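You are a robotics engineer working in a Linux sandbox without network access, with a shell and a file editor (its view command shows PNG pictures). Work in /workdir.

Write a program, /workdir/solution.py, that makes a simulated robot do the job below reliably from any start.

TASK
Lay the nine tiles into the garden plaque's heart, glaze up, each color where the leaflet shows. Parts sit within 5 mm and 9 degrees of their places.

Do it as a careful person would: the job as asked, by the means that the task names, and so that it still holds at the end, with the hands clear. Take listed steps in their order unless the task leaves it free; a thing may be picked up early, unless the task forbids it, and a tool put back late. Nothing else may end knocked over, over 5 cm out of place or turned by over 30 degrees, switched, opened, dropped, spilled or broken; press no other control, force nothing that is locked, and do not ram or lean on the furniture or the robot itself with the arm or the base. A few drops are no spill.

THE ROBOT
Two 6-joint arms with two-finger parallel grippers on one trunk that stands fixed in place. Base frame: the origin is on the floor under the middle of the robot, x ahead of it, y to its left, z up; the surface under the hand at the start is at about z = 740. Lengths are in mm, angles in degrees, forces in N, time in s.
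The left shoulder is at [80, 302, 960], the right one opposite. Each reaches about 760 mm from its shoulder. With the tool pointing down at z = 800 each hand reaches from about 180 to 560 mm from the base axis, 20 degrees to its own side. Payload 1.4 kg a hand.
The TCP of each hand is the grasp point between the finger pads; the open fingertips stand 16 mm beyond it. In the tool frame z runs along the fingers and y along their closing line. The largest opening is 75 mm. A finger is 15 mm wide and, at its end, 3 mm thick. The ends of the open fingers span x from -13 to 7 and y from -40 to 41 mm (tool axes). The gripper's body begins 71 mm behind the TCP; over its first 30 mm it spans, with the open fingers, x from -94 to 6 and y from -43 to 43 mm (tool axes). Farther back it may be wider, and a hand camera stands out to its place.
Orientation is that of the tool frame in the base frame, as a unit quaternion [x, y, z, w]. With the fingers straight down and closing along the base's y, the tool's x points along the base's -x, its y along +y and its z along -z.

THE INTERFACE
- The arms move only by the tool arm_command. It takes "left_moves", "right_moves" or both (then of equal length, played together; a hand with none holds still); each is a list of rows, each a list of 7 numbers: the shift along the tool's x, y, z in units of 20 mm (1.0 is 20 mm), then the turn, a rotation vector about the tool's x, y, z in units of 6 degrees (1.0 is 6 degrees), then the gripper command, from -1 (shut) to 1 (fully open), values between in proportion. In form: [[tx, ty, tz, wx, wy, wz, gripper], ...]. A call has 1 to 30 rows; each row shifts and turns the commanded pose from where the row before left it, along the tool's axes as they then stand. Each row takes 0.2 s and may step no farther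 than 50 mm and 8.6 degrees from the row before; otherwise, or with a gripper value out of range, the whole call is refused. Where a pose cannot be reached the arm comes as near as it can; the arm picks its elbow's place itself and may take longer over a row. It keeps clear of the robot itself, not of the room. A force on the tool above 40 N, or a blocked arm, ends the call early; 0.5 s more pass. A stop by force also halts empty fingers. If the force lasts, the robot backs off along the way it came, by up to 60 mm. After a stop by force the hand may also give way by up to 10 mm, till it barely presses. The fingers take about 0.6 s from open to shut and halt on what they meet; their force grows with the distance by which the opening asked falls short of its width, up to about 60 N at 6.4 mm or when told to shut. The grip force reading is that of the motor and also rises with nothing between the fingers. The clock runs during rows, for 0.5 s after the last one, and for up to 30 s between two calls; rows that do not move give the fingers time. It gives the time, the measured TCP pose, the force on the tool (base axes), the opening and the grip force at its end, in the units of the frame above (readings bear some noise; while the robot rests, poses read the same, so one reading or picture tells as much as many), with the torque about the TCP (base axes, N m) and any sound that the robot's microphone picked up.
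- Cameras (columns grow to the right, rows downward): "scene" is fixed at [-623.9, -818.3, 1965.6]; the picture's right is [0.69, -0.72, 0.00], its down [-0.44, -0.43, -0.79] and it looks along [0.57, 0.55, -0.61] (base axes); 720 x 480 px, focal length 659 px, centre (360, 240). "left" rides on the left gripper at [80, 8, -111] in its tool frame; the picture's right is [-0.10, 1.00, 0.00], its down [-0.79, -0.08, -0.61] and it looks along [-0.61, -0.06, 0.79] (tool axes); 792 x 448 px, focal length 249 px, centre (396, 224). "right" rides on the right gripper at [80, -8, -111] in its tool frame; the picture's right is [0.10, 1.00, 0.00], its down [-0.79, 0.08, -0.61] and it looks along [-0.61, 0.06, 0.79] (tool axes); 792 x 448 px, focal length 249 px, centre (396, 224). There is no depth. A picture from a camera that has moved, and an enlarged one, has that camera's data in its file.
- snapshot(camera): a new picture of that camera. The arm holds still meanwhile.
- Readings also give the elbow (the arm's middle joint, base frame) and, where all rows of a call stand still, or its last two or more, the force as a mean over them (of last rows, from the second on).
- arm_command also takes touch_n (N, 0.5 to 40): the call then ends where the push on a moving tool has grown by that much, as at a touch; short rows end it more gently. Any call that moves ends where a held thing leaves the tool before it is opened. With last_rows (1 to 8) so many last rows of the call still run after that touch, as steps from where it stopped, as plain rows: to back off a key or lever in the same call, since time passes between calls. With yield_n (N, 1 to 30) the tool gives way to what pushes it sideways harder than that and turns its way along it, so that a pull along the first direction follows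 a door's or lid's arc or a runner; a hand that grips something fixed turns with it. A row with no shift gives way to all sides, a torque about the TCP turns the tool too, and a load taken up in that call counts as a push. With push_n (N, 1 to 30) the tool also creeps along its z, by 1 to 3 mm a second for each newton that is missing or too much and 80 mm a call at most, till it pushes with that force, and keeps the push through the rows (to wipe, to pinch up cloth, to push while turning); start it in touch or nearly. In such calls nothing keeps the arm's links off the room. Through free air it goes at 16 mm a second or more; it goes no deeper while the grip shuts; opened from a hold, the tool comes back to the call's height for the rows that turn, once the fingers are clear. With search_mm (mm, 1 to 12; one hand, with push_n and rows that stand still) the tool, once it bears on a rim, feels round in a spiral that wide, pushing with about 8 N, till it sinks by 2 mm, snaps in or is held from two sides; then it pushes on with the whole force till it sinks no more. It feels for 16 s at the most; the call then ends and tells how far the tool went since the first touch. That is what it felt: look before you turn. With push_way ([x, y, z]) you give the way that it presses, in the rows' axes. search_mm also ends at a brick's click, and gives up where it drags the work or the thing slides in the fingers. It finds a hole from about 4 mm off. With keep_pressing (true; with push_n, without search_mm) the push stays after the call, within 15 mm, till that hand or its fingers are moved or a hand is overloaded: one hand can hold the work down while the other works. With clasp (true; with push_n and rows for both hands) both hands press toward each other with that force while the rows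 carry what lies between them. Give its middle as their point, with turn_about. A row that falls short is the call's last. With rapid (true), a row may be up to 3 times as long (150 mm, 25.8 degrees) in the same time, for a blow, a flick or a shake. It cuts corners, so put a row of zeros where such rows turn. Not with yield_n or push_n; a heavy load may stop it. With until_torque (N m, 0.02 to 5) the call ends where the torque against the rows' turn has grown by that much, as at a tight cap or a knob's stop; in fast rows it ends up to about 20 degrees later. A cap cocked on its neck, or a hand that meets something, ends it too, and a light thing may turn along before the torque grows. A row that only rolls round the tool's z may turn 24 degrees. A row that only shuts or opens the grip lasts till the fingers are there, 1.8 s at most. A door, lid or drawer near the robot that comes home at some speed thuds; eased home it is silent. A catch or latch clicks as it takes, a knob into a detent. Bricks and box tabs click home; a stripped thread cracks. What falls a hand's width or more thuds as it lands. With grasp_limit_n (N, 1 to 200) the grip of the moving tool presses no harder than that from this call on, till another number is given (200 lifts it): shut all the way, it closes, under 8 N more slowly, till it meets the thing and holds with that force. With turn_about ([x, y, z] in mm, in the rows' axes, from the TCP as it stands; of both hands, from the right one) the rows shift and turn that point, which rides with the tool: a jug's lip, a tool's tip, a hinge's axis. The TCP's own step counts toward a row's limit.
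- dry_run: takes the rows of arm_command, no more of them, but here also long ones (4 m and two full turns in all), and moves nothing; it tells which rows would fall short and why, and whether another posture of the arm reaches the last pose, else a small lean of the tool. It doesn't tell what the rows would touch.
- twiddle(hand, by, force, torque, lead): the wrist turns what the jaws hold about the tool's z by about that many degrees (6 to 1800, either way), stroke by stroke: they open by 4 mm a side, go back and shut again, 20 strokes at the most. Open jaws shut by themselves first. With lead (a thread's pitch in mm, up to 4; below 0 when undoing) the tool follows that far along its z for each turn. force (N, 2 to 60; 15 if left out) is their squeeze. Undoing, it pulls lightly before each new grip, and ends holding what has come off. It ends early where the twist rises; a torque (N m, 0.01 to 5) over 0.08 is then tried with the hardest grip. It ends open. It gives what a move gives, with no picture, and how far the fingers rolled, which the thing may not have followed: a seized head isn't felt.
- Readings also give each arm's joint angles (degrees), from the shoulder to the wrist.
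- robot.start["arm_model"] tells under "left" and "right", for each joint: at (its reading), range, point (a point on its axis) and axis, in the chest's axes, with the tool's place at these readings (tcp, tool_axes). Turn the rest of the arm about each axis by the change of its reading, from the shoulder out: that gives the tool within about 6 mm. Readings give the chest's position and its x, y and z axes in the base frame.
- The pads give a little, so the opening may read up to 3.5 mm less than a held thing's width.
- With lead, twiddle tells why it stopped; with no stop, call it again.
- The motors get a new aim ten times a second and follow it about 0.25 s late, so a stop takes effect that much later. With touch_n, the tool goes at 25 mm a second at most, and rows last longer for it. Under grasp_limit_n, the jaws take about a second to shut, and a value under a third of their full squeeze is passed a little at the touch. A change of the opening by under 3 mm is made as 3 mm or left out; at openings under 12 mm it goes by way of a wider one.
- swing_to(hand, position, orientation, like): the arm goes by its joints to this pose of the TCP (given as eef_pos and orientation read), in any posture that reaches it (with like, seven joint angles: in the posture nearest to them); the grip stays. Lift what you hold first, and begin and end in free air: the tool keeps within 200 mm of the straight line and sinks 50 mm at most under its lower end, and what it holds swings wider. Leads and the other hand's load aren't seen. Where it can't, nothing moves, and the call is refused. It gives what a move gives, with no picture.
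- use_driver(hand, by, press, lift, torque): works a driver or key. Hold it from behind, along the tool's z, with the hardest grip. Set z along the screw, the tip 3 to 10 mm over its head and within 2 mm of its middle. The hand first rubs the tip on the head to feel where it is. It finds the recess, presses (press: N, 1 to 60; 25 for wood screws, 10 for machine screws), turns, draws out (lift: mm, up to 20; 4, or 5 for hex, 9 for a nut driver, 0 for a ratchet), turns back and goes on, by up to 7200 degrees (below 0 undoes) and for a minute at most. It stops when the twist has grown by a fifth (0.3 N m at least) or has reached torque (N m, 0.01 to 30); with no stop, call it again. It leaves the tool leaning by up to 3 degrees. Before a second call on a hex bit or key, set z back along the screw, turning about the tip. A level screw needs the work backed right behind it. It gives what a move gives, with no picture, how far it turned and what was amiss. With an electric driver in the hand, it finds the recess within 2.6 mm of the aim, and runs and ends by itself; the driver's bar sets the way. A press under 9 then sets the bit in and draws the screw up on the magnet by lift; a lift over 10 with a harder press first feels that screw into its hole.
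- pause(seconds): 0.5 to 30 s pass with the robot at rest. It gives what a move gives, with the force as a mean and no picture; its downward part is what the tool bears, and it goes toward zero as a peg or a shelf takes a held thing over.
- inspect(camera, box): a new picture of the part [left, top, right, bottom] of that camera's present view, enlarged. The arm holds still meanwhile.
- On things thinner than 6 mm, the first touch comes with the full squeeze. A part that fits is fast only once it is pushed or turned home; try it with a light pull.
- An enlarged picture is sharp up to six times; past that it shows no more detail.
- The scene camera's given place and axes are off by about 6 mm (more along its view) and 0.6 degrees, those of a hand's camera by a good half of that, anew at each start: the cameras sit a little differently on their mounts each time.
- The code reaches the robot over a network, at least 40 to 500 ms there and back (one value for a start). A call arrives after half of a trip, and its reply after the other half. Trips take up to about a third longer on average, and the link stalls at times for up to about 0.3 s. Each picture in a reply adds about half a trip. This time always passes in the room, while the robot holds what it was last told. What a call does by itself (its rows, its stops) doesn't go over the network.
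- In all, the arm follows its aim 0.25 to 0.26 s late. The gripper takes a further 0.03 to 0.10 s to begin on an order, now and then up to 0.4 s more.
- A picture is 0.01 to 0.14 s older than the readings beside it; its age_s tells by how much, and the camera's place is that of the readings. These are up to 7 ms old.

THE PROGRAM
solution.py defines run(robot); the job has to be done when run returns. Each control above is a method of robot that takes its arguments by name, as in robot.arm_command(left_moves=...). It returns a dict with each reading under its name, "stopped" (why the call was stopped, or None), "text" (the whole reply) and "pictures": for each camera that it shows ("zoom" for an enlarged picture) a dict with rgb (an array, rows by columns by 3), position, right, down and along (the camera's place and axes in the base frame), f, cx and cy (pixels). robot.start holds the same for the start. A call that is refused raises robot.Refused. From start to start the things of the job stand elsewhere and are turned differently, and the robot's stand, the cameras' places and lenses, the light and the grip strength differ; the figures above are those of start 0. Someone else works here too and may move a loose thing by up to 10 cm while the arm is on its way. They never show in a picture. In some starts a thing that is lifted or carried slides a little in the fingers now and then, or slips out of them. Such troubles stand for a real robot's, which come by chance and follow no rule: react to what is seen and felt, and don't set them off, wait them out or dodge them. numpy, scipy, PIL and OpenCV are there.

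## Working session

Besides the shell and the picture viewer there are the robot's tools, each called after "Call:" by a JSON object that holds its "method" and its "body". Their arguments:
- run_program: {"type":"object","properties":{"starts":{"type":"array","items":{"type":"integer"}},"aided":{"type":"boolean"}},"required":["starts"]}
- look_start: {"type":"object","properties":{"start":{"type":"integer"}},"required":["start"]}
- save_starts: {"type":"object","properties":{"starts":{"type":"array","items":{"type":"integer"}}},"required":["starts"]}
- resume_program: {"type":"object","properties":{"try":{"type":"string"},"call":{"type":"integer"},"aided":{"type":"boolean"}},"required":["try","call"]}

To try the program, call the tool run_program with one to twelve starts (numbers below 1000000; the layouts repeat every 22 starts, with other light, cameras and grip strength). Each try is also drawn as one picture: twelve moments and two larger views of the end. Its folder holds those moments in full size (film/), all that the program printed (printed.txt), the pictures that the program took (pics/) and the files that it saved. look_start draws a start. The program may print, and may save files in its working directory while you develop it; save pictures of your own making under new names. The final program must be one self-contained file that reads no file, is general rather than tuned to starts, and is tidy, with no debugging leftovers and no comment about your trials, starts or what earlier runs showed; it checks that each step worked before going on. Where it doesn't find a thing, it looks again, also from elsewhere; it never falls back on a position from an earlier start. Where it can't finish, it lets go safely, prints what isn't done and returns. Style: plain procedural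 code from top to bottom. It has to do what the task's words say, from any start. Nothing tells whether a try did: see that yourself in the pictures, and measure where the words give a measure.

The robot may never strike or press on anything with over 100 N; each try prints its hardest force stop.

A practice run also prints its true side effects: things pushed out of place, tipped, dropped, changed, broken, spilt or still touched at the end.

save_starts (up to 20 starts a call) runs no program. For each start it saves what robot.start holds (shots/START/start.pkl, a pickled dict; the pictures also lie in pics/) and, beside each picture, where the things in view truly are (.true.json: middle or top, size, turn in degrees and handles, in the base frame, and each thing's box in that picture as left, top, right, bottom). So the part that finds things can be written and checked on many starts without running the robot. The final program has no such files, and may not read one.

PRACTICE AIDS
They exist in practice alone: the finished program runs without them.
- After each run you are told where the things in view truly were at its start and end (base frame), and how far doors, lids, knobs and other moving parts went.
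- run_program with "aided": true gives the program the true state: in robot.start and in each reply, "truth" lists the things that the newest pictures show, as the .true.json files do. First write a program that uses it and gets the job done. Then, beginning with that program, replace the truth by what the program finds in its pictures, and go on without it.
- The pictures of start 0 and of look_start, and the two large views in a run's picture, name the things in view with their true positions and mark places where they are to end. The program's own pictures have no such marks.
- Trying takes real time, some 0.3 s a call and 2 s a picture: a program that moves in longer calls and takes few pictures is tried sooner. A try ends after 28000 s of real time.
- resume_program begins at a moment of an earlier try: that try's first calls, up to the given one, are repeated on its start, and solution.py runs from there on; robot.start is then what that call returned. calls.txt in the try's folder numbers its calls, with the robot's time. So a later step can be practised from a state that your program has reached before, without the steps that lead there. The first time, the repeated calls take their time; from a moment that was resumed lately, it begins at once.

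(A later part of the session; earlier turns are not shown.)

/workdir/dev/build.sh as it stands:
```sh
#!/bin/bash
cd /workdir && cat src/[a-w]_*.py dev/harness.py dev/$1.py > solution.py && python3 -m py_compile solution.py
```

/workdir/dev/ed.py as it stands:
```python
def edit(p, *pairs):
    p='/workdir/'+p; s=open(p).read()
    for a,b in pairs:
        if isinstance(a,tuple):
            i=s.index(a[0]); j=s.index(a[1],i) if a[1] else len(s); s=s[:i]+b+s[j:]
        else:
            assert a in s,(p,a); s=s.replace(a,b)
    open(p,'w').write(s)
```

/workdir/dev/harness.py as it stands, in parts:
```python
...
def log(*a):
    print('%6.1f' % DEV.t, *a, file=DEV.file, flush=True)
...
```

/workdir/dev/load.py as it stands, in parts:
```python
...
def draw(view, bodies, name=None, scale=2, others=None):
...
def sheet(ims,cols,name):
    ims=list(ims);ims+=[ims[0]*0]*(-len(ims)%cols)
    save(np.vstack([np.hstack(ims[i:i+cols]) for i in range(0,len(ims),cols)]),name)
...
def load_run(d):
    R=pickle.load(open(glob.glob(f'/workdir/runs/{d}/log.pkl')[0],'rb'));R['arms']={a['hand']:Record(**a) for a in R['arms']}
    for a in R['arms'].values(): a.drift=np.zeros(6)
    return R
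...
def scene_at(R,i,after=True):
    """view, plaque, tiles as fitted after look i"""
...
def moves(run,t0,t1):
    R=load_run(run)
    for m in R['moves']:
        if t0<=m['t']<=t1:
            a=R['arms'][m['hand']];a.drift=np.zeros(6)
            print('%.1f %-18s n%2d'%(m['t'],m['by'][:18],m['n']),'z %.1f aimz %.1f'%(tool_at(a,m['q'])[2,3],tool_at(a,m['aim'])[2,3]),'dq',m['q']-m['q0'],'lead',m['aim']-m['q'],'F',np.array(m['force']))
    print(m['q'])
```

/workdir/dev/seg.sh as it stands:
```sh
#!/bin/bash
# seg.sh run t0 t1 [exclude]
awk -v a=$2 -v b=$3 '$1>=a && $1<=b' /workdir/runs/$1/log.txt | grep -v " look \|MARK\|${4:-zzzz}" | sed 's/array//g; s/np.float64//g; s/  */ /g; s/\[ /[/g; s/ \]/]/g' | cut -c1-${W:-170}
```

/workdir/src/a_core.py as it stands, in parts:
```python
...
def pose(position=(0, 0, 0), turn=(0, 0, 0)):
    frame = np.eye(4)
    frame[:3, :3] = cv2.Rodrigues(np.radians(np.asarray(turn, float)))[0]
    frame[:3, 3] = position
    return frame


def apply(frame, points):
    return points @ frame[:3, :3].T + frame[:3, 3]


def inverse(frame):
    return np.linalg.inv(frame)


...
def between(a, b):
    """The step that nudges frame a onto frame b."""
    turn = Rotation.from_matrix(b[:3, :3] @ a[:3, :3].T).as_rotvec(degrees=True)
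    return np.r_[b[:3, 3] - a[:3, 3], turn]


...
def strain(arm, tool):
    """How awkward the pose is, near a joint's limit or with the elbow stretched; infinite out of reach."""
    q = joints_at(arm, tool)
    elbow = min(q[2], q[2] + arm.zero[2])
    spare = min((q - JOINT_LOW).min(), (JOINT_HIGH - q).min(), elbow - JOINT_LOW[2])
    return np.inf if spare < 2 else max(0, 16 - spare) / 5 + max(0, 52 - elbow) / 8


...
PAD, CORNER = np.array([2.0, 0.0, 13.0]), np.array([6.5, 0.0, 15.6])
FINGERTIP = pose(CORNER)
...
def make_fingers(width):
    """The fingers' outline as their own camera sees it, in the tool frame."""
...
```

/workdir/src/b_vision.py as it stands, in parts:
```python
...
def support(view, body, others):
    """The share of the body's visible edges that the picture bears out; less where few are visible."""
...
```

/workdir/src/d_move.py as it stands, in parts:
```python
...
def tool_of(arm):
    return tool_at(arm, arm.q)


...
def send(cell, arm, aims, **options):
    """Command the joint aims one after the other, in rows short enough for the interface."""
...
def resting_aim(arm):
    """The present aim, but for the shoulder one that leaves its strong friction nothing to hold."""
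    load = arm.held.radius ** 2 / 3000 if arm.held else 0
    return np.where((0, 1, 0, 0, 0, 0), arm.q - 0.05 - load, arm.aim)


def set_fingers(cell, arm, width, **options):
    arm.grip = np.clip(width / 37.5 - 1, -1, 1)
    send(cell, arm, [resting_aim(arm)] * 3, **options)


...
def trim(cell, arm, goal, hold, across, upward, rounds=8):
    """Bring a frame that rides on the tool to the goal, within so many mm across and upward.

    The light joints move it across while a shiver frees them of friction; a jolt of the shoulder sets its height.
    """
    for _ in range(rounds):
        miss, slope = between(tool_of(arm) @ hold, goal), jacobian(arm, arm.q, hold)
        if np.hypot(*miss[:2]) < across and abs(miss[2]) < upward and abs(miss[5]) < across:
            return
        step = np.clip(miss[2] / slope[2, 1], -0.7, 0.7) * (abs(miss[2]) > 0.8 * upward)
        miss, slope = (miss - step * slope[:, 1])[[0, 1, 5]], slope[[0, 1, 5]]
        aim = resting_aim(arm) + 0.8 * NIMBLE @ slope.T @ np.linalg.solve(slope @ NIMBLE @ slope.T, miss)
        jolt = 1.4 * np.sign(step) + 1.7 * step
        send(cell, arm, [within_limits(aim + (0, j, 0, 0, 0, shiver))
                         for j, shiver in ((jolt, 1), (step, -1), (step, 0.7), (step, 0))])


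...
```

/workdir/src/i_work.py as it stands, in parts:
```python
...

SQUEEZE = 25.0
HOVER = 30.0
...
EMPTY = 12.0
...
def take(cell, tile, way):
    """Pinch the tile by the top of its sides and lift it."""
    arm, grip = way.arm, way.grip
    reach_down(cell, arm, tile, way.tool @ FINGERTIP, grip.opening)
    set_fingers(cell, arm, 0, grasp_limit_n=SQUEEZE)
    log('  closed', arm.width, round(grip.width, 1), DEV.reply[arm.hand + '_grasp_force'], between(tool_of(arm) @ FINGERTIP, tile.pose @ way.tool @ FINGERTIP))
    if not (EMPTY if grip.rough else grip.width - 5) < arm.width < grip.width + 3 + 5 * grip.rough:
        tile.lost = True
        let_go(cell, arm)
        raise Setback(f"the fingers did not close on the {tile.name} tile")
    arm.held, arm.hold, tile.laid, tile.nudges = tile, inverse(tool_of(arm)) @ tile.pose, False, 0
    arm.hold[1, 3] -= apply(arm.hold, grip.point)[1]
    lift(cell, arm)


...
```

```bash
cd /workdir/dev && python3 - <<'E'
from ed import edit
edit('src/a_core.py',("max(0, 52 - elbow) / 8","max(0, 58 - elbow) / 8"))
edit('src/d_move.py',
 ("send(cell, arm, [resting_aim(arm)] * 3, **options)","send(cell, arm, [arm.aim] * 3, **options)"),
 ("""        if np.hypot(*miss[:2]) < across and abs(miss[2]) < upward and abs(miss[5]) < across:
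            return
""","""        resting = abs(resting_aim(arm) - arm.aim)[1] < 0.6 or upward == np.inf
        if resting and max(np.hypot(*miss[:2]), abs(miss[5])) < across and abs(miss[2]) < upward:
            return
"""))
edit('src/i_work.py',("SQUEEZE = 25.0","SQUEEZE = 45.0"),
 ("""    if not (EMPTY if grip.rough else grip.width - 5) < arm.width < grip.width + 3 + 5 * grip.rough:
""","""    shallow = (tool_of(arm) @ FINGERTIP - tile.pose @ way.tool @ FINGERTIP)[2, 3] > 3
    if shallow or not (EMPTY if grip.rough else grip.width - 5) < arm.width < grip.width + 3 + 5 * grip.rough:
"""))
E
./build.sh x0
```

```text
(no output)
```

Call:
{"method": "run_program", "body": {"starts": [0,3,10,12,19,5]}}

```text
start 0: the program ran to its end; ended at 1527 s after 837 calls; force stops 0; side effects: none; picture: runs/025_start0/film.png
truly, at the start (base frame, mm): teal mosaic tile middle [350.0, 309.0, 747.0], turned -9.0 degrees; orange mosaic tile middle [445.0, 375.0, 747.0], turned -142.0 degrees; green mosaic tile middle [685.0, 405.0, 747.0], turned 87.0 degrees; yellow mosaic tile middle [604.0, 328.0, 747.0], turned -25.0 degrees; pink mosaic tile middle [412.0, 541.0, 747.0], turned -139.0 degrees; blue mosaic tile middle [339.0, -201.0, 747.0], turned -73.0 degrees; red mosaic tile middle [482.0, -195.0, 747.0], turned -89.0 degrees; purple mosaic tile middle [502.0, -126.0, 747.0], turned 70.0 degrees; white mosaic tile middle [602.0, -191.0, 747.0], turned -65.0 degrees; green candle jar middle [465.0, -515.0, 771.0], turned -90.0 degrees; purple candle jar middle [515.0, -430.0, 771.0], turned -90.0 degrees; blue candle jar middle [560.0, -515.0, 771.0], turned -90.0 degrees; garden plaque middle [515.0, 100.0, 749.0], turned -90.0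 degrees; wick bar middle [575.0, -600.0, 748.0], turned 2.0 degrees; wick bar middle [580.0, -648.0, 748.0], turned -1.0 degrees
truly, at the end (base frame, mm): teal mosaic tile middle [478.0, 119.0, 760.0], turned -45.0 degrees; orange mosaic tile middle [570.0, 62.0, 760.0], turned -44.0 degrees; green mosaic tile middle [741.0, 388.0, 747.0], turned 95.0 degrees; yellow mosaic tile middle [539.0, 31.0, 760.0], turned -44.0 degrees; pink mosaic tile middle [570.0, 139.0, 760.0], turned -45.0 degrees; blue mosaic tile middle [477.0, 80.0, 760.0], turned -47.0 degrees; red mosaic tile middle [533.0, 177.0, 760.0], turned -44.0 degrees; purple mosaic tile middle [528.0, 31.0, 760.0], turned -45.0 degrees; white mosaic tile middle [534.0, 100.0, 760.0], turned -44.0 degrees; garden plaque middle [515.0, 100.0, 749.0], turned -90.0 degrees; leaflet middle [776.0, 95.0, 873.0], turned -92.0 degrees
EXC e(cell, tile) and tile.steps < 14):
              ~~~~~~~^^^^^^^^^^^^^^^^^^^^^
  File "solution.py", line 1550, in attempt
    return step(cell, *arguments)
  File "solution.py", line 1651, in advance
    assert DEV.t < LIMIT, 'dev time limit'
           ^^^^^^^^^^^^^
AssertionError: dev time limit

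start 3: the program ran to its end; ended at 1540 s after 821 calls; force stops 0; side effects: none; picture: runs/025_start3/film.png
truly, at the start (base frame, mm): teal mosaic tile middle [562.0, 161.0, 747.0], turned 89.0 degrees; orange mosaic tile middle [560.0, 329.0, 747.0], turned 66.0 degrees; green mosaic tile middle [321.0, 184.0, 747.0], turned -86.0 degrees; yellow mosaic tile middle [752.0, 206.0, 747.0], turned -123.0 degrees; pink mosaic tile middle [455.0, 347.0, 747.0], turned -41.0 degrees; blue mosaic tile middle [337.0, -144.0, 747.0], turned 107.0 degrees; red mosaic tile middle [545.0, -374.0, 747.0], turned 2.0 degrees; purple mosaic tile middle [512.0, -268.0, 747.0], turned 89.0 degrees; white mosaic tile middle [760.0, -371.0, 747.0], turned 59.0 degrees; green candle jar middle [515.0, -665.0, 771.0], turned -90.0 degrees; purple candle jar middle [565.0, -580.0, 771.0], turned -90.0 degrees
truly, at the end (base frame, mm): teal mosaic tile middle [526.0, -32.0, 760.0], turned -44.0 degrees; orange mosaic tile middle [621.0, -89.0, 760.0], turned -45.0 degrees; green mosaic tile middle [547.0, -88.0, 760.0], turned -45.0 degrees; yellow mosaic tile middle [751.0, 207.0, 747.0], turned -121.0 degrees; pink mosaic tile middle [621.0, -13.0, 760.0], turned -46.0 degrees; blue mosaic tile middle [528.0, -70.0, 760.0], turned 135.0 degrees; red mosaic tile middle [585.0, 25.0, 760.0], turned -46.0 degrees; purple mosaic tile middle [576.0, -120.0, 760.0], turned -45.0 degrees; white mosaic tile middle [584.0, -52.0, 760.0], turned 135.0 degrees; purple candle jar middle [565.0, -580.0, 771.0], turned -90.0 degrees; green candle jar middle [515.0, -665.0, 771.0], turned -90.0 degrees; blue candle jar middle [610.0, -665.0, 771.0], turned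 -90.0 degrees; wick bar middle [625.0, -750.0, 748.0], turned 2.0 degrees
Not done: these tiles are not in their places: yellow.

start 10: the program ran to its end; ended at 982 s after 538 calls; force stops 0; side effects: none; picture: runs/025_start10/film.png
truly, at the start (base frame, mm): teal mosaic tile middle [390.0, 77.0, 747.0], turned -95.0 degrees; orange mosaic tile middle [421.0, 197.0, 747.0], turned 173.0 degrees; green mosaic tile middle [622.0, 102.0, 747.0], turned -87.0 degrees; yellow mosaic tile middle [352.0, -148.0, 747.0], turned -140.0 degrees; pink mosaic tile middle [457.0, 276.0, 747.0], turned -25.0 degrees; blue mosaic tile middle [503.0, -373.0, 747.0], turned -12.0 degrees; red mosaic tile middle [392.0, -505.0, 747.0], turned 157.0 degrees; purple mosaic tile middle [560.0, -288.0, 747.0], turned -163.0 degrees; white mosaic tile middle [516.0, -525.0, 747.0], turned -34.0 degrees; garden plaque middle [515.0, -100.0, 749.0], turned -90.0 degrees; purple candle jar middle [515.0, -630.0, 771.0], turned -90.0 degrees
truly, at the end (base frame, mm): teal mosaic tile middle [479.0, -81.0, 760.0], turned -45.0 degrees; orange mosaic tile middle [572.0, -138.0, 760.0], turned -45.0 degrees; green mosaic tile middle [497.0, -138.0, 760.0], turned -45.0 degrees; yellow mosaic tile middle [540.0, -171.0, 760.0], turned -46.0 degrees; pink mosaic tile middle [572.0, -62.0, 760.0], turned -45.0 degrees; blue mosaic tile middle [478.0, -120.0, 760.0], turned -45.0 degrees; red mosaic tile middle [535.0, -26.0, 760.0], turned -45.0 degrees; purple mosaic tile middle [528.0, -170.0, 760.0], turned -45.0 degrees; white mosaic tile middle [533.0, -100.0, 760.0], turned 45.0 degrees; purple candle jar middle [515.0, -630.0, 771.0], turned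 -90.0 degrees; green candle jar middle [465.0, -715.0, 771.0], turned -90.0 degrees; blue candle jar middle [560.0, -715.0, 771.0], turned -90.0 degrees
All nine tiles lie in their places.

start 12: the program ran to its end; ended at 1223 s after 646 calls; force stops 0; side effects: none; picture: runs/025_start12/film.png
truly, at the start (base frame, mm): teal mosaic tile middle [373.0, 183.0, 747.0], turned -91.0 degrees; orange mosaic tile middle [415.0, 297.0, 747.0], turned 142.0 degrees; green mosaic tile middle [650.0, 214.0, 747.0], turned 179.0 degrees; yellow mosaic tile middle [363.0, 492.0, 747.0], turned -155.0 degrees; pink mosaic tile middle [514.0, 411.0, 747.0], turned 79.0 degrees; blue mosaic tile middle [318.0, -154.0, 747.0], turned -61.0 degrees; red mosaic tile middle [553.0, -344.0, 747.0], turned 126.0 degrees; purple mosaic tile middle [651.0, -246.0, 747.0], turned -137.0 degrees; white mosaic tile middle [558.0, -213.0, 747.0], turned -6.0 degrees; green candle jar middle [465.0, -615.0, 771.0], turned -90.0 degrees; purple candle jar middle [515.0, -530.0, 771.0], turned -90.0 degrees; garden plaque middle [515.0, 0.0, 749.0], turned -90.0 degrees; wick bar middle [575.0, -700.0, 748.0], turned 2.0 degrees
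truly, at the end (base frame, mm): teal mosaic tile middle [478.0, 20.0, 760.0], turned -45.0 degrees; orange mosaic tile middle [571.0, -36.0, 760.0], turned -46.0 degrees; green mosaic tile middle [496.0, -39.0, 760.0], turned -45.0 degrees; yellow mosaic tile middle [541.0, -69.0, 760.0], turned -46.0 degrees; pink mosaic tile middle [571.0, 38.0, 760.0], turned -45.0 degrees; blue mosaic tile middle [478.0, -20.0, 760.0], turned -46.0 degrees; red mosaic tile middle [534.0, 76.0, 760.0], turned -45.0 degrees; purple mosaic tile middle [528.0, -69.0, 760.0], turned -43.0 degrees; white mosaic tile middle [533.0, 1.0, 760.0], turned 45.0 degrees; green candle jar middle [465.0, -615.0, 771.0], turned -90.0 degrees; purple candle jar middle [515.0, -530.0, 771.0], turned -90.0 degrees; blue candle jar middle [560.0, -615.0, 771.0], turned -90.0 degrees; wick bar middle [575.0, -700.0, 748.0], turned 2.0 degrees; wick bar middle [580.0, -748.0, 748.0], turned -1.0 degrees
All nine tiles lie in their places.

start 19: the program ran to its end; ended at 1531 s after 804 calls; force stops 0; side effects: none; picture: runs/025_start19/film.png
truly, at the start (base frame, mm): teal mosaic tile middle [449.0, 183.0, 747.0], turned 113.0 degrees; orange mosaic tile middle [453.0, 278.0, 747.0], turned 92.0 degrees; green mosaic tile middle [598.0, 99.0, 747.0], turned 177.0 degrees; yellow mosaic tile middle [648.0, 206.0, 747.0], turned 176.0 degrees; pink mosaic tile middle [407.0, 392.0, 747.0], turned 148.0 degrees; blue mosaic tile middle [417.0, -292.0, 747.0], turned 173.0 degrees; red mosaic tile middle [580.0, -280.0, 747.0], turned 176.0 degrees; purple mosaic tile middle [540.0, -372.0, 747.0], turned 85.0 degrees; white mosaic tile middle [351.0, -454.0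, 747.0], turned 58.0 degrees; garden plaque middle [515.0, -100.0, 749.0], turned -90.0 degrees
truly, at the end (base frame, mm): teal mosaic tile middle [477.0, -82.0, 760.0], turned -45.0 degrees; orange mosaic tile middle [349.0, 8.0, 747.0], turned 1.0 degrees; green mosaic tile middle [496.0, -139.0, 760.0], turned -45.0 degrees; yellow mosaic tile middle [541.0, -171.0, 760.0], turned -45.0 degrees; pink mosaic tile middle [572.0, -62.0, 760.0], turned -45.0 degrees; blue mosaic tile middle [477.0, -120.0, 760.0], turned 134.0 degrees; red mosaic tile middle [534.0, -23.0, 760.0], turned -45.0 degrees; purple mosaic tile middle [527.0, -169.0, 760.0], turned -45.0 degrees; white mosaic tile middle [533.0, -102.0, 760.0], turned 135.0 degrees; garden plaque middle [515.0, -100.0, 749.0], turned -90.0 degrees; purple candle jar middle [515.0, -630.0, 771.0], turned -90.0 degrees; blue candle jar middle [560.0, -715.0, 771.0], turned -90.0 degrees
EXC e(cell, tile) and tile.steps < 14):
              ~~~~~~~^^^^^^^^^^^^^^^^^^^^^
  File "solution.py", line 1550, in attempt
    return step(cell, *arguments)
  File "solution.py", line 1651, in advance
    assert DEV.t < LIMIT, 'dev time limit'
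           ^^^^^^^^^^^^^
AssertionError: dev time limit

start 5: the program ran to its end; ended at 1534 s after 670 calls; force stops 0; side effects: none; picture: runs/025_start5/film.png
truly, at the start (base frame, mm): teal mosaic tile middle [619.0, 323.0, 747.0], turned 44.0 degrees; orange mosaic tile middle [499.0, 406.0, 747.0], turned 145.0 degrees; green mosaic tile middle [341.0, 250.0, 747.0], turned -69.0 degrees; yellow mosaic tile middle [344.0, 174.0, 747.0], turned -13.0 degrees; pink mosaic tile middle [360.0, 504.0, 747.0], turned 157.0 degrees; blue mosaic tile middle [483.0, -116.0, 747.0], turned -179.0 degrees; red mosaic tile middle [528.0, -310.0, 747.0], turned 84.0 degrees; purple mosaic tile middle [362.0, -114.0, 747.0], turned 169.0 degrees; white mosaic tile middle [637.0, -167.0, 747.0], turned -44.0 degrees; green candle jar middle [465.0, -565.0, 771.0], turned -90.0 degrees; purple candle jar middle [515.0, -480.0, 771.0], turned -90.0 degrees; blue candle jar middle [560.0, -565.0, 771.0], turned -90.0 degrees; wick bar middle [575.0, -650.0, 748.0], turned 2.0 degrees; wick bar middle [580.0, -698.0, 748.0], turned -1.0 degrees
truly, at the end (base frame, mm): teal mosaic tile middle [479.0, 69.0, 760.0], turned -44.0 degrees; orange mosaic tile middle [499.0, 406.0, 747.0], turned 145.0 degrees; green mosaic tile middle [496.0, 11.0, 760.0], turned -45.0 degrees; yellow mosaic tile middle [538.0, -19.0, 760.0], turned -41.0 degrees; pink mosaic tile middle [571.0, 91.0, 760.0], turned -45.0 degrees; blue mosaic tile middle [479.0, 30.0, 760.0], turned 135.0 degrees; red mosaic tile middle [532.0, 126.0, 760.0], turned -44.0 degrees; purple mosaic tile middle [424.0, -80.0, 747.0], turned 35.0 degrees; white mosaic tile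 middle [534.0, 50.0, 760.0], turned -45.0 degrees; garden plaque middle [515.0, 50.0, 749.0], turned -90.0 degrees; leaflet middle [813.0, 61.0, 873.0], turned -91.0 degrees
EXC e(cell, tile) and tile.steps < 14):
              ~~~~~~~^^^^^^^^^^^^^^^^^^^^^
  File "solution.py", line 1550, in attempt
    return step(cell, *arguments)
  File "solution.py", line 1651, in advance
    assert DEV.t < LIMIT, 'dev time limit'
           ^^^^^^^^^^^^^
AssertionError: dev time limit
```

```bash
cd /workdir; cat > dev/sum.sh <<'E'
#!/bin/bash
# sum.sh run [t0]
grep -E "PLAN|SETBACK|REGAIN" /workdir/runs/$1/log.txt | awk -v a=${2:-0} '$1>=a' | sed 's/array//g; s/np.float64//g; s/  */ /g; s/; the commanded pose.*//; s/[][(),'"'"']//g; s/ None$//; s/PLAN //; s/SETBACK the/!!/; s/ tile / /; s/stopped short: stopped in//; s/  */ /g; s/\.0 / /g' | cut -c1-${W:-95} | paste -sd'|' | fold -w 4000
E
chmod +x dev/sum.sh; for s in 0 3 10 12 19 5; do echo == $s; dev/sum.sh 025_start$s; done
```

```text
== 0
 231.7 green left 277.5 50 rough 350. 0. 0| 260.7 !! fingers did not close on the green tile| 266.7 green None| 266.7 blue left 225 32 direct| 318.6 green None| 318.6 teal left 90 8 direct| 375 green None| 375 white right 0 42 direct| 561.3 !! white did not come to rest over its place| 576.8 green None| 576.8 white left 0 21 direct| 644.1 green None| 644.1 red right 45 0 350. 0. 0| 699.1 green None| 699.1 red left 45 15 direct| 740.9 !! left arm row 7 left hand: the held thing left the tool| 747.4 green None| 755.2 green None| 755.2 red left 45 15 direct| 820.2 green None| 820.2 pink left 135 0 350. 0. -105| 869.6 green None| 869.6 pink left 330 32 direct|1007 !! pink did not come to rest over its place|1023.6 green None|1023.6 pink left 330 32 direct|1050 !! fingers did not come to rest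 at the pink tile|1057.4 green None|1057.4 pink left 330 32 direct|1081.1 !! fingers did not come to rest at the pink tile|1088.6 green None|1088.6 pink left 330 32 direct|1131.3 green None|1131.3 purple right 315 15 350. 0. 0|1181.4 green None|1181.4 purple left 22.5 27 direct|1247.3 green None|1247.3 yellow left 0 32 direct|1292.8 green None|1292.8 orange left 135 0 350. 0. -105|1334.3 green None|1334.3 orange left 330 37 direct|1408.6 green None|1408.6 pink None|1417.1 green None|1417.1 orange None|1440.5 green None|1440.5 orange None|1466.3 green None|1466.3 purple None push right 5 6.07 -5.8 z 764.8 lean 46
== 3
 244.8 green left 45 0 375. 0. 0| 285.2 green right 45 15 direct| 396.8 blue right 45 15 direct| 455.7 teal left 270 21 375. 0. 0| 488.9 !! left arm row 7 left hand: the held thing left the tool| 499.3 teal left 270 21 375. 0. 0| 535.5 teal right 90 21 direct| 561.2 !! teal is not where it was seen| 573 teal right 90 21 direct| 646.6 white right 7.5 53 rough 375. 0. 0| 697.4 white right 0 32 direct| 817 red right 45 37 direct| 936.4 pink left 135 0 375. 0. -150| 987.5 pink right 112.5 46 direct|1072.5 purple right 315 0 direct|1305.8 yellow None|1305.8 orange left 315 21 375. 0. 0|1357.1 yellow None|1357.1 orange right 112.5 37 direct|1433.6 yellow None|1442.8 yellow None|1466.5 yellow None|1489.2 yellow None
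== 10
 164 green left 45 32 325. -25. -90| 221.8 green right 45 8 direct| 293.1 blue right 225 8 direct| 342.9 teal right 90 15 direct| 396.1 white right 0 15 direct| 441 red right 225 0 350. 50. 90| 486.6 red right 45 27 direct| 549.6 pink left 330 42 direct| 615.9 purple right 90 8 direct| 684 yellow right 67.5 15 direct| 753.4 orange left 135 0 350. 50. -165| 799.9 orange right 127.5 27 direct
== 12
 237.3 green left 225 42 325. 0. 0| 285.8 green right 45 21 direct| 350.4 blue left 225 21 direct| 430.7 teal left 90 21 direct| 475.1 white right 0 32 direct| 560 red right 225 21 350. -75. 165| 595.7 red left 45 21 direct| 682.2 pink left 322.5 37 direct| 735 purple right 135 37 direct| 889.7 !! purple did not come to rest over its place| 904.7 purple right 90 21 direct| 951.6 yellow left 180 0 350. -75. 30|1001.5 yellow right 67.5 27 direct|1076.6 orange left 315 0 350. -75. -75|1132.9 orange left 330 42 direct
== 19
 222 green left 225 50 350. 0. 15| 264.1 green right 45 8 direct| 329.9 blue right 225 8 direct| 384.3 teal left 270 0 350. 0. 0| 435.9 teal right 90 15 direct| 493.3 white right 0 21 direct| 561.3 red right 225 21 350. 0. 90| 602.5 red right 45 27 direct| 682 pink left 315 0 350. 0. 0| 738.7 pink right 120 32 direct| 942.2 !! pink did not come to rest over its place| 957.6 pink right 120 32 direct|1032.7 purple right 315 15 direct|1166.8 yellow left 180 32 350. 0. 45|1220.9 yellow right 0 21 direct|1411.8 !! yellow did not come to rest over its place|1428.6 yellow right 0 21 direct|1477.2 orange left 315 0 350. 0. 0
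== 5
 200.9 green left 45 21 direct| 280.6 blue right 45 27 direct| 380.7 teal left 270 21 direct| 462.1 white right 180 37 direct| 568.3 red right 225 8 325. 0. 165| 617.7 red left 45 15 direct| 719 pink left 322.5 32 direct| 850.7 purple right 135 32 direct| 901.6 !! fingers did not close on the purple tile| 912.3 purple right 135 27 direct| 950.6 !! fingers did not close on the purple tile| 961.8 purple right 315 0 350. -75. 0|1013 purple right 90 21 direct|1056.8 !! fingers did not close on the purple tile|1065.9 purple right 90 21 direct|1082.2 !! purple is not where it was seen|1096.1 purple right 90 21 direct|1131.2 !! fingers did not close on the purple tile|1141.3 purple right 90 21 direct|1178.7 !! fingers did not close on the purple tile|1188.9 purple right 90 21 direct|1222.2 !! fingers did not close on the purple tile|1225.3 yellow right 67.5 27 direct|1259.5 !! fingers did not close on the yellow tile|1282.1 yellow right 67.5 32 direct|1335 !! fingers did not close on the yellow tile|1357.5 yellow left 0 32 direct|1391 !! fingers did not come to rest at the yellow tile|1399.9 yellow left 0 32 direct|1471.6 yellow None push right 3.7 9.42 0.8 z 758.4 lean 32
```

```bash
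cd /workdir; W=140 dev/seg.sh 025_start5 1013 1400 | grep -E "closed|at rest|down|PLAN"; cd dev;  python3 - <<'E'
exec(open('load.py').read())
moves('025_start5',1105,1135)
E
```

```text
1013.0 PLAN purple ('right', (90.0), 21, '', 'direct') None
1034.5 down [-3.39 -1.28 -0.6 0.71 -0.26 -0.08] lead [-0.34 0.93 -0.01 0.03 -0.67 -0.39]
1048.0 at rest [0.56 -0.75 -0.72 0.57 -1.26 -0.3] lead [-0.19 0.08 -0.02 -0.06 -0.16 -0.09]
1050.9 closed 0.0 35.7 5.0 [-0.44 -0.95 -1.27 0.52 -1.11 -0.35]
1065.9 PLAN purple ('right', (90.0), 21, '', 'direct') None
1096.1 PLAN purple ('right', (90.0), 21, '', 'direct') None
1117.5 down [2.3 1.16 2.44 1.02 -1.85 -0.04] lead [-0.1 0.52 0.09 -0.39 -0.27 -0.05]
1122.2 at rest [-0.28 -0.08 0.14 0.45 -1.14 -0.01] lead [-0.01 -0.04 0.01 -0.04 -0.2 -0.1]
1125.4 closed 0.0 35.7 0.3 [-1.34 -0.85 -0.53 0.25 -0.9 -0.02]
1141.3 PLAN purple ('right', (90.0), 21, '', 'direct') None
1163.7 down [-3.5 -0.85 -1.21 0.51 -0.22 0.2] lead [-0.29 0.92 0.07 -0.1 -0.44 -0.6]
1170.1 at rest [-0.14 0.14 0.47 0.58 -0.84 -0.03] lead [0. -0.11 -0.02 -0.08 -0.26 0.04]
1173.3 closed 1.0 35.7 0.7 [-0.76 -0.38 -0.11 0.52 -0.72 -0.06]
1188.9 PLAN purple ('right', (90.0), 21, '', 'direct') None
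1207.1 down [-2.28 -0.21 -0.14 0.64 -0.52 -0.] lead [-0.18 0.67 0.16 -0.57 -0.42 -0.19]
1213.6 at rest [-0.38 0.05 -0.6 0.57 -0.75 -0.07] lead [-0.07 0. -0.05 0.18 -0.2 -0.13]
1216.6 closed 0.0 35.7 0.2 [-0.16 0.16 -1.99 0.6 -0.81 -0.07]
1225.3 PLAN yellow ('right', (67.5), 27, '', 'direct') None
1248.0 down [0.67 0.45 -0.07 0.73 -0.64 0.17] lead [0.16 1.02 -0.56 -0.34 0.14 -0.63]
1251.0 at rest [-0.9 0.46 -0.11 0.46 0.17 -0.29] lead [0.15 -0.14 -0.58 -0.08 0.04 -0.18]
1254.3 closed 0.0 50.4 45.7 [-2.76 -1.57 -2.82 0.06 0.6 -0.41]
1282.1 PLAN yellow ('right', (67.5), 32, '', 'direct') None
1316.1 down [0.78 -0.8 -0.74 0.7 -0.66 -0.09] lead [0.13 0.88 0.07 -0.28 0.21 -0.31]
1326.4 at rest [0.43 -0.01 0.33 0.45 -0.22 -0.1] lead [0.09 0.01 -0.05 0. 0.19 -0.02]
1329.8 closed 0.0 50.4 7.5 [-0.47 0.39 0.3 0.51 0.01 0.05]
1357.5 PLAN yellow ('left', (0.0), 32, '', 'direct') None
1375.5 down [4.46 -1.19 3.51 -0.47 -2.98 0.01] lead [-0.13 0.36 -0.06 -0.26 -0.04 0.1]
1391.0 at rest [1.62 0.3 2.53 -0.37 -1.98 0.05] lead [-0.05 -0.63 -0.02 -0.03 -0.13 -0.18]
1399.9 PLAN yellow ('left', (0.0), 32, '', 'direct') None
1105.4 travel/fly         n23 z 866.1 aimz 865.0 dq [-14.79   7.68  -5.71   4.92 -19.67 -75.36] lead [-0.24  0.52 -0.51  0.54 -0.45 -0.54] F [-3.6 -0.1 -0.8]
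1110.3 travel/reach_down  n 8 z 799.5 aimz 793.5 dq [ -0.97   7.03   5.76 -12.9    0.    -0.93] lead [-0.49  0.9   0.08  0.01 -0.59 -0.63] F [-0.1  0.4  2.4]
1113.1 trim/come_down     n 4 z 799.7 aimz 801.0 dq [-0.31  0.19 -0.34  0.23 -0.21 -0.33] lead [-0.25 -0.24  0.12  0.08 -0.39 -0.18] F [-1.8 -0.3 -0.2]
1114.9 trim/come_down     n 4 z 799.7 aimz 799.6 dq [-0.01 -0.01  0.03  0.23 -0.1   0.31] lead [-0.14 -0.04  0.08  0.24 -0.29 -0.14] F [-0.8  0.   0.3]
1117.5 hoist/come_down    n 8 z 760.2 aimz 756.6 dq [ 0.05  6.21 -0.   -3.81 -0.02 -0.  ] lead [-0.1   0.52  0.09 -0.39 -0.27 -0.05] F [-2.5 -0.2  2. ]
1120.3 trim/reach_down    n 4 z 761.9 aimz 763.6 dq [ 0.08 -0.08 -0.31 -0.8  -0.03  0.09] lead [-0.04 -0.25  0.01 -0.   -0.28 -0.18] F [ 0.2  0.9 -1. ]
1122.2 trim/reach_down    n 4 z 761.9 aimz 762.3 dq [ 0.06 -0.01  0.01  0.41 -0.08 -0.2 ] lead [-0.01 -0.04  0.01 -0.04 -0.2  -0.1 ] F [ 1.7  1.1 -0.6]
1125.4 set_fingers/take   n 3 z 762.6 aimz 762.3 dq [ 0.  -0.1  0.  -0.2 -0.1 -0. ] lead [-0.01  0.05  0.01  0.16 -0.1  -0.1 ] F [1.  0.2 0.7]
1127.2 set_fingers/let_go n 3 z 762.6 aimz 762.3 dq [ 0.01  0.    0.    0.   -0.01  0.1 ] lead [-0.03  0.05  0.    0.16 -0.09 -0.2 ] F [3.2 0.2 0.7]
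1131.2 hoist/rise         n15 z 860.6 aimz 868.4 dq [ -0.07 -15.76   0.24   9.82  -0.01  -0.3 ] lead [ 0.04 -1.03 -0.24  0.09 -0.08  0.09] F [ 0.8 -0.1 -2.7]
[ 26.4   49.69  62.19  45.59  66.4  -46.1 ]
```

```bash
cd /workdir; awk '$1>=1105 && $1<=1340' runs/025_start5/log.txt | grep -E "look|locate" | sed 's/  */ /g' | cut -c1-110 | paste - - | head -24;  grep " cal " runs/025_start5/log.txt | cut -c1-330; W=140 dev/seg.sh 025_start5 280 620 | grep "held" | head -12
```

```text
1106.6 look 143 right f=650 call 483	1106.6 locate purple 1.0 [ 4. -7.06 -0. 0. 0. -0.25] cam [ 0.11 -0.17 1.45] place 
1110.3 look 144 right f=769 call 485	1110.3 locate purple 0.99 [-0.38 0.73 0. 0. -0. -0.43] cam [ 0.1 -0.12 1.05] place 
1117.5 look 145 right f=849 call 489	1117.5 locate purple 0.98 [-0.24 1.1 0. -0. 0. 0.28] cam [ 0.04 -0.19 0.12] place 
1141.3 look 146 right f=248 call 499	1141.3 look 147 right f=838 call 500
1141.3 locate purple 0.87 [-0.24 3.96 -0. -0. 0. 18.29] cam [-0.22 -0.16 1.67] place 	1141.3 look 148 right f=1247 call 501
1141.3 locate purple 0.55 [10.94 11.67 0. -0. -0. 58.89] cam [ 0.1 0.03 -0.07] place 	1141.3 look 149 right f=814 call 502
1141.3 locate purple 0.7 [ 20.5 -15.78 0. 0. 0. 20.31] cam [-0.02 0.12 -0.04] place 	1141.3 look 150 right f=807 call 503
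1141.3 locate purple 0.88 [ 8.64 20.77 0. 0. -0. 8.8 ] cam [ 0.26 -0.14 -0.75] place 	1156.3 look 151 right f=652 call 506
1156.3 locate purple 1.0 [ 2.82 -6.96 -0. 0. 0. 0.34] cam [ 0.11 -0.18 1.66] place 	1160.0 look 152 right f=769 call 508
1160.0 locate purple 0.99 [-0.26 0.95 0. -0. -0. 0.02] cam [ 0.04 -0.16 0.81] place 	1163.7 look 153 right f=851 call 510
1163.7 locate purple 0.99 [-0.37 0.97 -0. -0. 0. 0.31] cam [ 0.04 -0.18 0.9 ] place 	1188.9 look 154 right f=248 call 521
1188.9 look 155 right f=814 call 522	1188.9 locate purple 0.9 [ 3.23 2.33 -0. -0. 0. 27.66] cam [-0.27 -0.2 1.72] place 
1199.7 look 156 right f=652 call 525	1199.7 locate purple 1.0 [ 4.09 -7.98 -0. 0. 0. -0.1 ] cam [ 0.14 -0.11 1.8 ] place 
1203.5 look 157 right f=779 call 527	1203.5 locate purple 0.97 [-0.64 1.44 0. -0. -0. 0.09] cam [ 0.08 -0.21 1.17] place 
1207.1 look 158 right f=857 call 529	1207.1 locate purple 1.0 [-0.29 0.96 0. 0. 0. -0.01] cam [ 0.05 -0.17 0.69] place 
1237.3 look 159 right f=692 call 541	1237.3 locate yellow 0.91 [-0.45 -0.72 -0. 0. 0. 0.24] cam [ 0.08 0.12 -1.38] place 
1240.9 look 160 right f=758 call 543	1240.9 locate yellow 0.93 [-0.52 -0.53 -0. -0. 0. -0.12] cam [ 0.09 0.09 -0.36] place 
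1248.0 look 161 right f=878 call 547	1248.0 locate yellow 0.98 [ 0.71 1.71 -0. -0. -0. 0.3 ] cam [-0.12 -0.3 1.36] place 
1282.1 look 162 left f=248 call 558	1282.1 look 163 left f=724 call 559
1282.1 locate yellow 1.0 [ -3.81 3.02 0. 0. -0. -20.26] cam [ 0.14 0. -0.12] place 	1305.2 look 164 right f=741 call 564
1305.2 locate yellow 0.99 [-0.98 -0.43 0. 0. 0. 0.03] cam [ 0.17 0.07 -1.7 ] place 	1308.9 look 165 right f=758 call 566
1308.9 locate yellow 0.98 [-1.36 -0.65 -0. -0. 0. -0.19] cam [ 0.05 0.06 -0.22] place 	1316.1 look 166 right f=925 call 570
1316.1 locate yellow 0.96 [ 1.24 1.7 -0. 0. -0. 0.26] cam [-0.22 -0.29 1.56] place 	
 200.9 cal [(6, array([-1.39,  0.38, -0.21,  2.71,  0.08, -2.45]), array([ 0.07, -0.23, -1.02])), (6, array([ 0.77,  0.95, -0.66, -2.42, -1.29, -1.98]), array([-0.07,  0.23, -1.97]))] worst 5.061189573116991 [513.19  61.37 740.  ] -43.59433979476571
 327.2 held blue 0.91 [1.57 2.14 -1. 0.57 -1.38 -0.51] lvl [-0.06 1.13] depth 5.0
 335.5 held blue 0.92 [0.12 0.08 -0.14 -0.07 0.04 0.] lvl [0.18 0.54] depth 4.9
 343.2 held blue 0.93 [0.04 0.01 -0.05 0.04 0.01 -0.02] lvl [0.22 -0.24] depth 4.8
 350.6 held blue 0.91 [-2.63 -0.42 1.8 -0.22 1.29 0.7] lvl [-0.58 -1.37] depth 6.7
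 358.1 held blue 0.91 [-0.08 -0.04 0.05 -0.01 0.04 -0.03] lvl [-0.7 -0.84] depth 6.7
 363.7 held blue 0.91 [0. 0.02 -0.02 0. 0.03 0.02] lvl [-0.68 -0.74] depth 6.7
 373.1 held blue 0.91 [-0.03 -0.03 0.05 0.03 0.05 0.01] lvl [-0.84 -0.94] depth 6.7
 423.3 held teal 0.98 [-0.13 -0.33 0.09 -0.83 -0.27 0.55] lvl [-0.15 -1.05] depth 6.2
 434.9 held teal 0.98 [0.17 0.22 0.02 0.65 0.29 -0.] lvl [-1.28 -0.66] depth 6.2
 440.6 held teal 0.99 [-0.13 -0.12 -0.07 -0.05 -0.01 -0.05] lvl [-1.14 -0.48] depth 6.1
 455.0 held teal 0.97 [-0.15 -0.13 -0.13 -0.37 -0.13 0.03] lvl [-0.85 -0.64] depth 6.0
 516.3 held white 1.0 [-1.47 0.84 0.01 -2.16 1.81 -0.68] lvl [-0.28 -5.] depth 5.8
```

```bash
cd /workdir/dev; python3 - <<'E'
exec(open('load.py').read())
R=load_run('025_start5');ims=[]
for i in (145,153,161,166):
    v,B=scene_at(R,i);e=R['looks'][i]
    F=make_fingers(e['width']);F.pose=v.camera@inverse(e['mount']);v.free[:]=1
    im=draw(v,[b for b in B if b.name in('purple','yellow')]+[F],scale=1)
    ims.append(np.ascontiguousarray(im[::-1,::-1]))
    t=[b for b in B if b.name==('purple' if i<160 else 'yellow')][0]
    print(apply(inverse(t.pose)@F.pose,np.array([PAD,CORNER])),e['width'])
sheet(ims,2,'a')
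for h,a in R['arms'].items(): print(h,between(a.stated_mount,a.mount))
E
```

```text
[[  1.75  -7.58   2.69]
 [  1.6  -10.88  -1.32]] 55.4
[[  7.51  -6.97   6.72]
 [  7.46 -10.27   2.7 ]] 55.7
[[-8.27  0.37  6.33]
 [-9.41 -2.3   2.01]] 70.4
[[-8.8   1.37  7.61]
 [-9.77 -0.94  3.06]] 70.1
left [-6.55  1.17  1.16 -0.18 -0.2   0.08]
right [-0.07  5.64  4.38 -0.1  -0.06  0.04]
```

View /workdir/tmp/a.png

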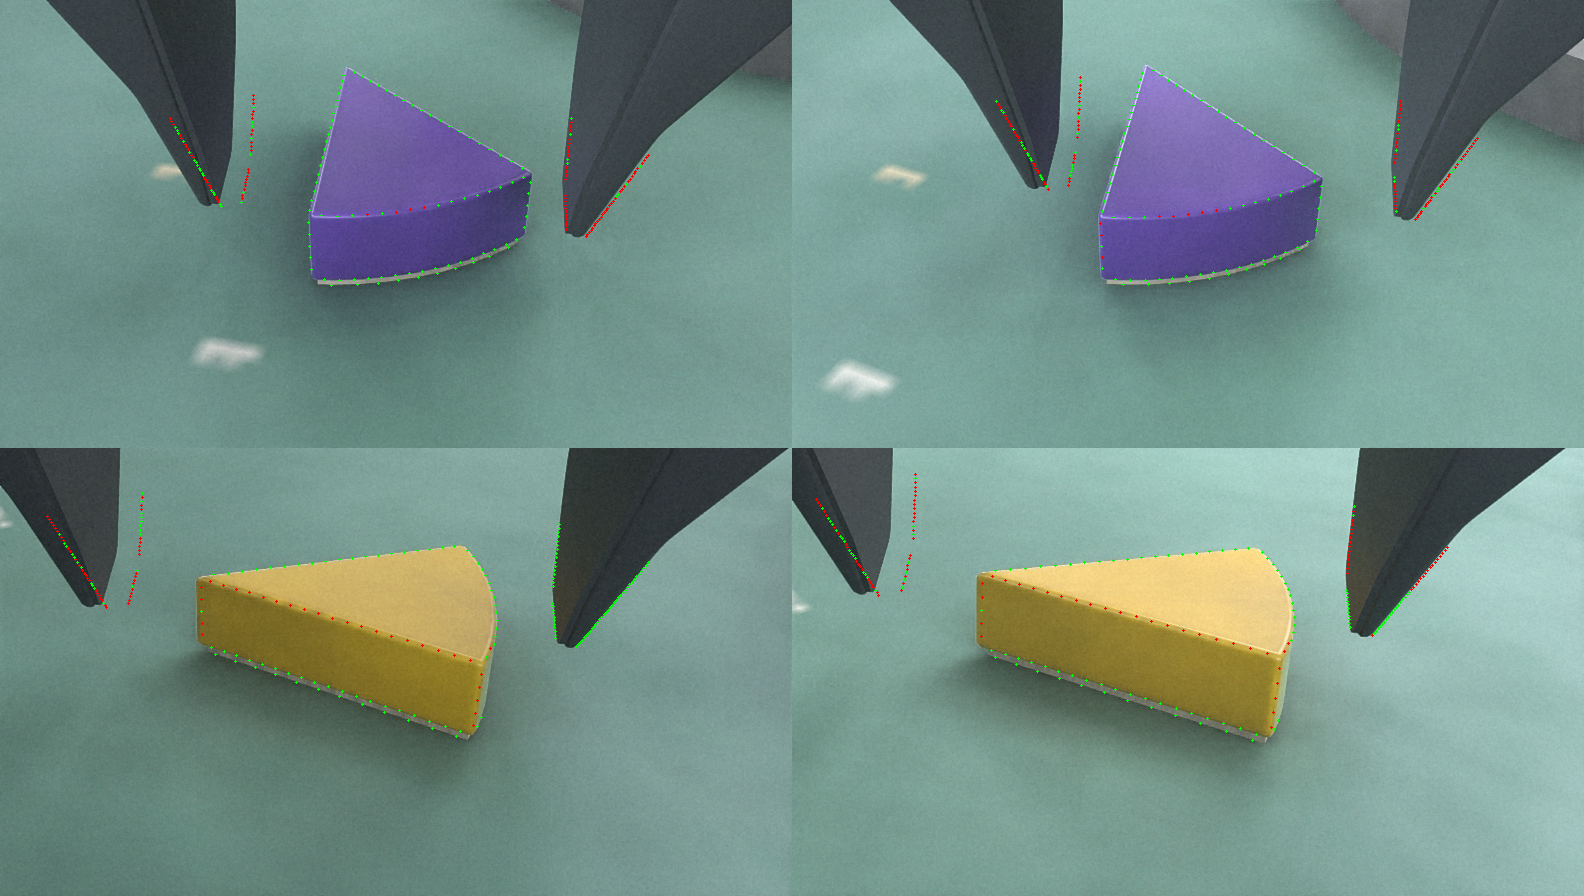

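```bash
cd /workdir/dev; head -30 ../runs/025_start5/log.txt | cut -c1-60 | paste - - - -; python3 - <<'E'
exec(open('load.py').read())
ims=[]
for run in ('025_start5','025_start0'):
  R=load_run(run)
  for i,e in enumerate(R['looks'][:26]):
    if e['f']>260:
        v,B=scene_at(R,i);v.free[:]=1
        F=make_fingers(e['width']);F.pose=np.eye(4);v.camera=e['fitted']
        print(run,i,e['hand'],e['width'],support(v,F,[]),between(R['arms'][e['hand']].stated_mount,v.camera))
        ims.append(np.ascontiguousarray(draw(v,[F],scale=1)[::-1,::-1]))
sheet(ims[:4],2,'a')
E
```

```text
   0.0 begin None	   0.0 look 0 left f=871 call 1	  16.8 look 1 left f=248 call 6	  23.8 look 2 left f=248 call 9
  32.8 look 3 left f=248 call 12	  41.8 look 4 left f=248 call 15	  52.7 look 5 left f=248 call 19	  62.5 look 6 left f=248 call 22
  70.2 look 7 left f=248 call 25	  78.8 look 8 left f=248 call 28	  84.2 look 9 left f=248 call 31	  92.2 look 10 left f=248 call 34
  92.2 look 11 right f=876 call 35	 115.3 look 12 right f=248 call 41	 127.5 look 13 right f=248 call 44	 136.9 look 14 right f=248 call 47
 146.3 look 15 right f=248 call 50	 158.2 look 16 right f=248 call 54	 169.3 look 17 right f=248 call 57	 179.0 look 18 right f=248 call 60
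 187.5 look 19 right f=248 call 63	 192.9 look 20 right f=248 call 66	 200.9 look 21 right f=248 call 69	 200.9 cal [(6, array([-1.39,  0.38, -0.21,  2.71,  0.08, -2
 200.9 spotted green 0.96 (array([327.17, 251.14]), -68)	 200.9 spotted blue 0.98 (array([ 484.47, -105.04]), 3)	 200.9 spotted teal 1.0 (array([600.56, 346.39]), 45)	 200.9 spotted white 0.96 (array([ 641.93, -152.91]), -133)
 200.9 spotted red 0.94 (array([ 543.11, -294.87]), 85)	 200.9 spotted pink 0.97 (array([348.55, 514.82]), 158)		
025_start5 0 left 75.0 1.0 [-6.55  1.17  1.16 -0.18 -0.2   0.08]
025_start5 11 right 74.9 0.8629032258064516 [-0.07  5.64  4.38 -0.1  -0.06  0.04]
025_start5 22 left 74.9 0.0 [ 145.24  289.3  1052.2    30.25  157.04   -5.08]
025_start5 23 left 56.0 0.0 [148.3  285.06 985.69  31.4  155.6   -5.73]
025_start5 24 left 56.0 0.0 [144.55 284.08 952.71  32.66 158.92  -5.85]
025_start5 25 left 34.6 0.0 [ 308.1     5.21 1014.94   -1.8   160.38   -0.64]
025_start0 0 left 75.0 1.0 [ 0.3   2.83 -1.39  0.06 -0.19 -0.08]
025_start0 11 right 75.0 1.0 [ 3.4  -0.57 -5.35  0.    0.03  0.13]
025_start0 23 left 75.0 0.0 [ 411.33  383.1  1026.19  -12.24  143.45    3.68]
025_start0 24 left 75.0 0.0 [ 411.31  382.95 1026.2   -12.16  143.45    3.64]
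025_start0 25 left 75.0 0.0 [ 411.48  383.09 1027.5   -12.25  143.42    3.6 ]
```

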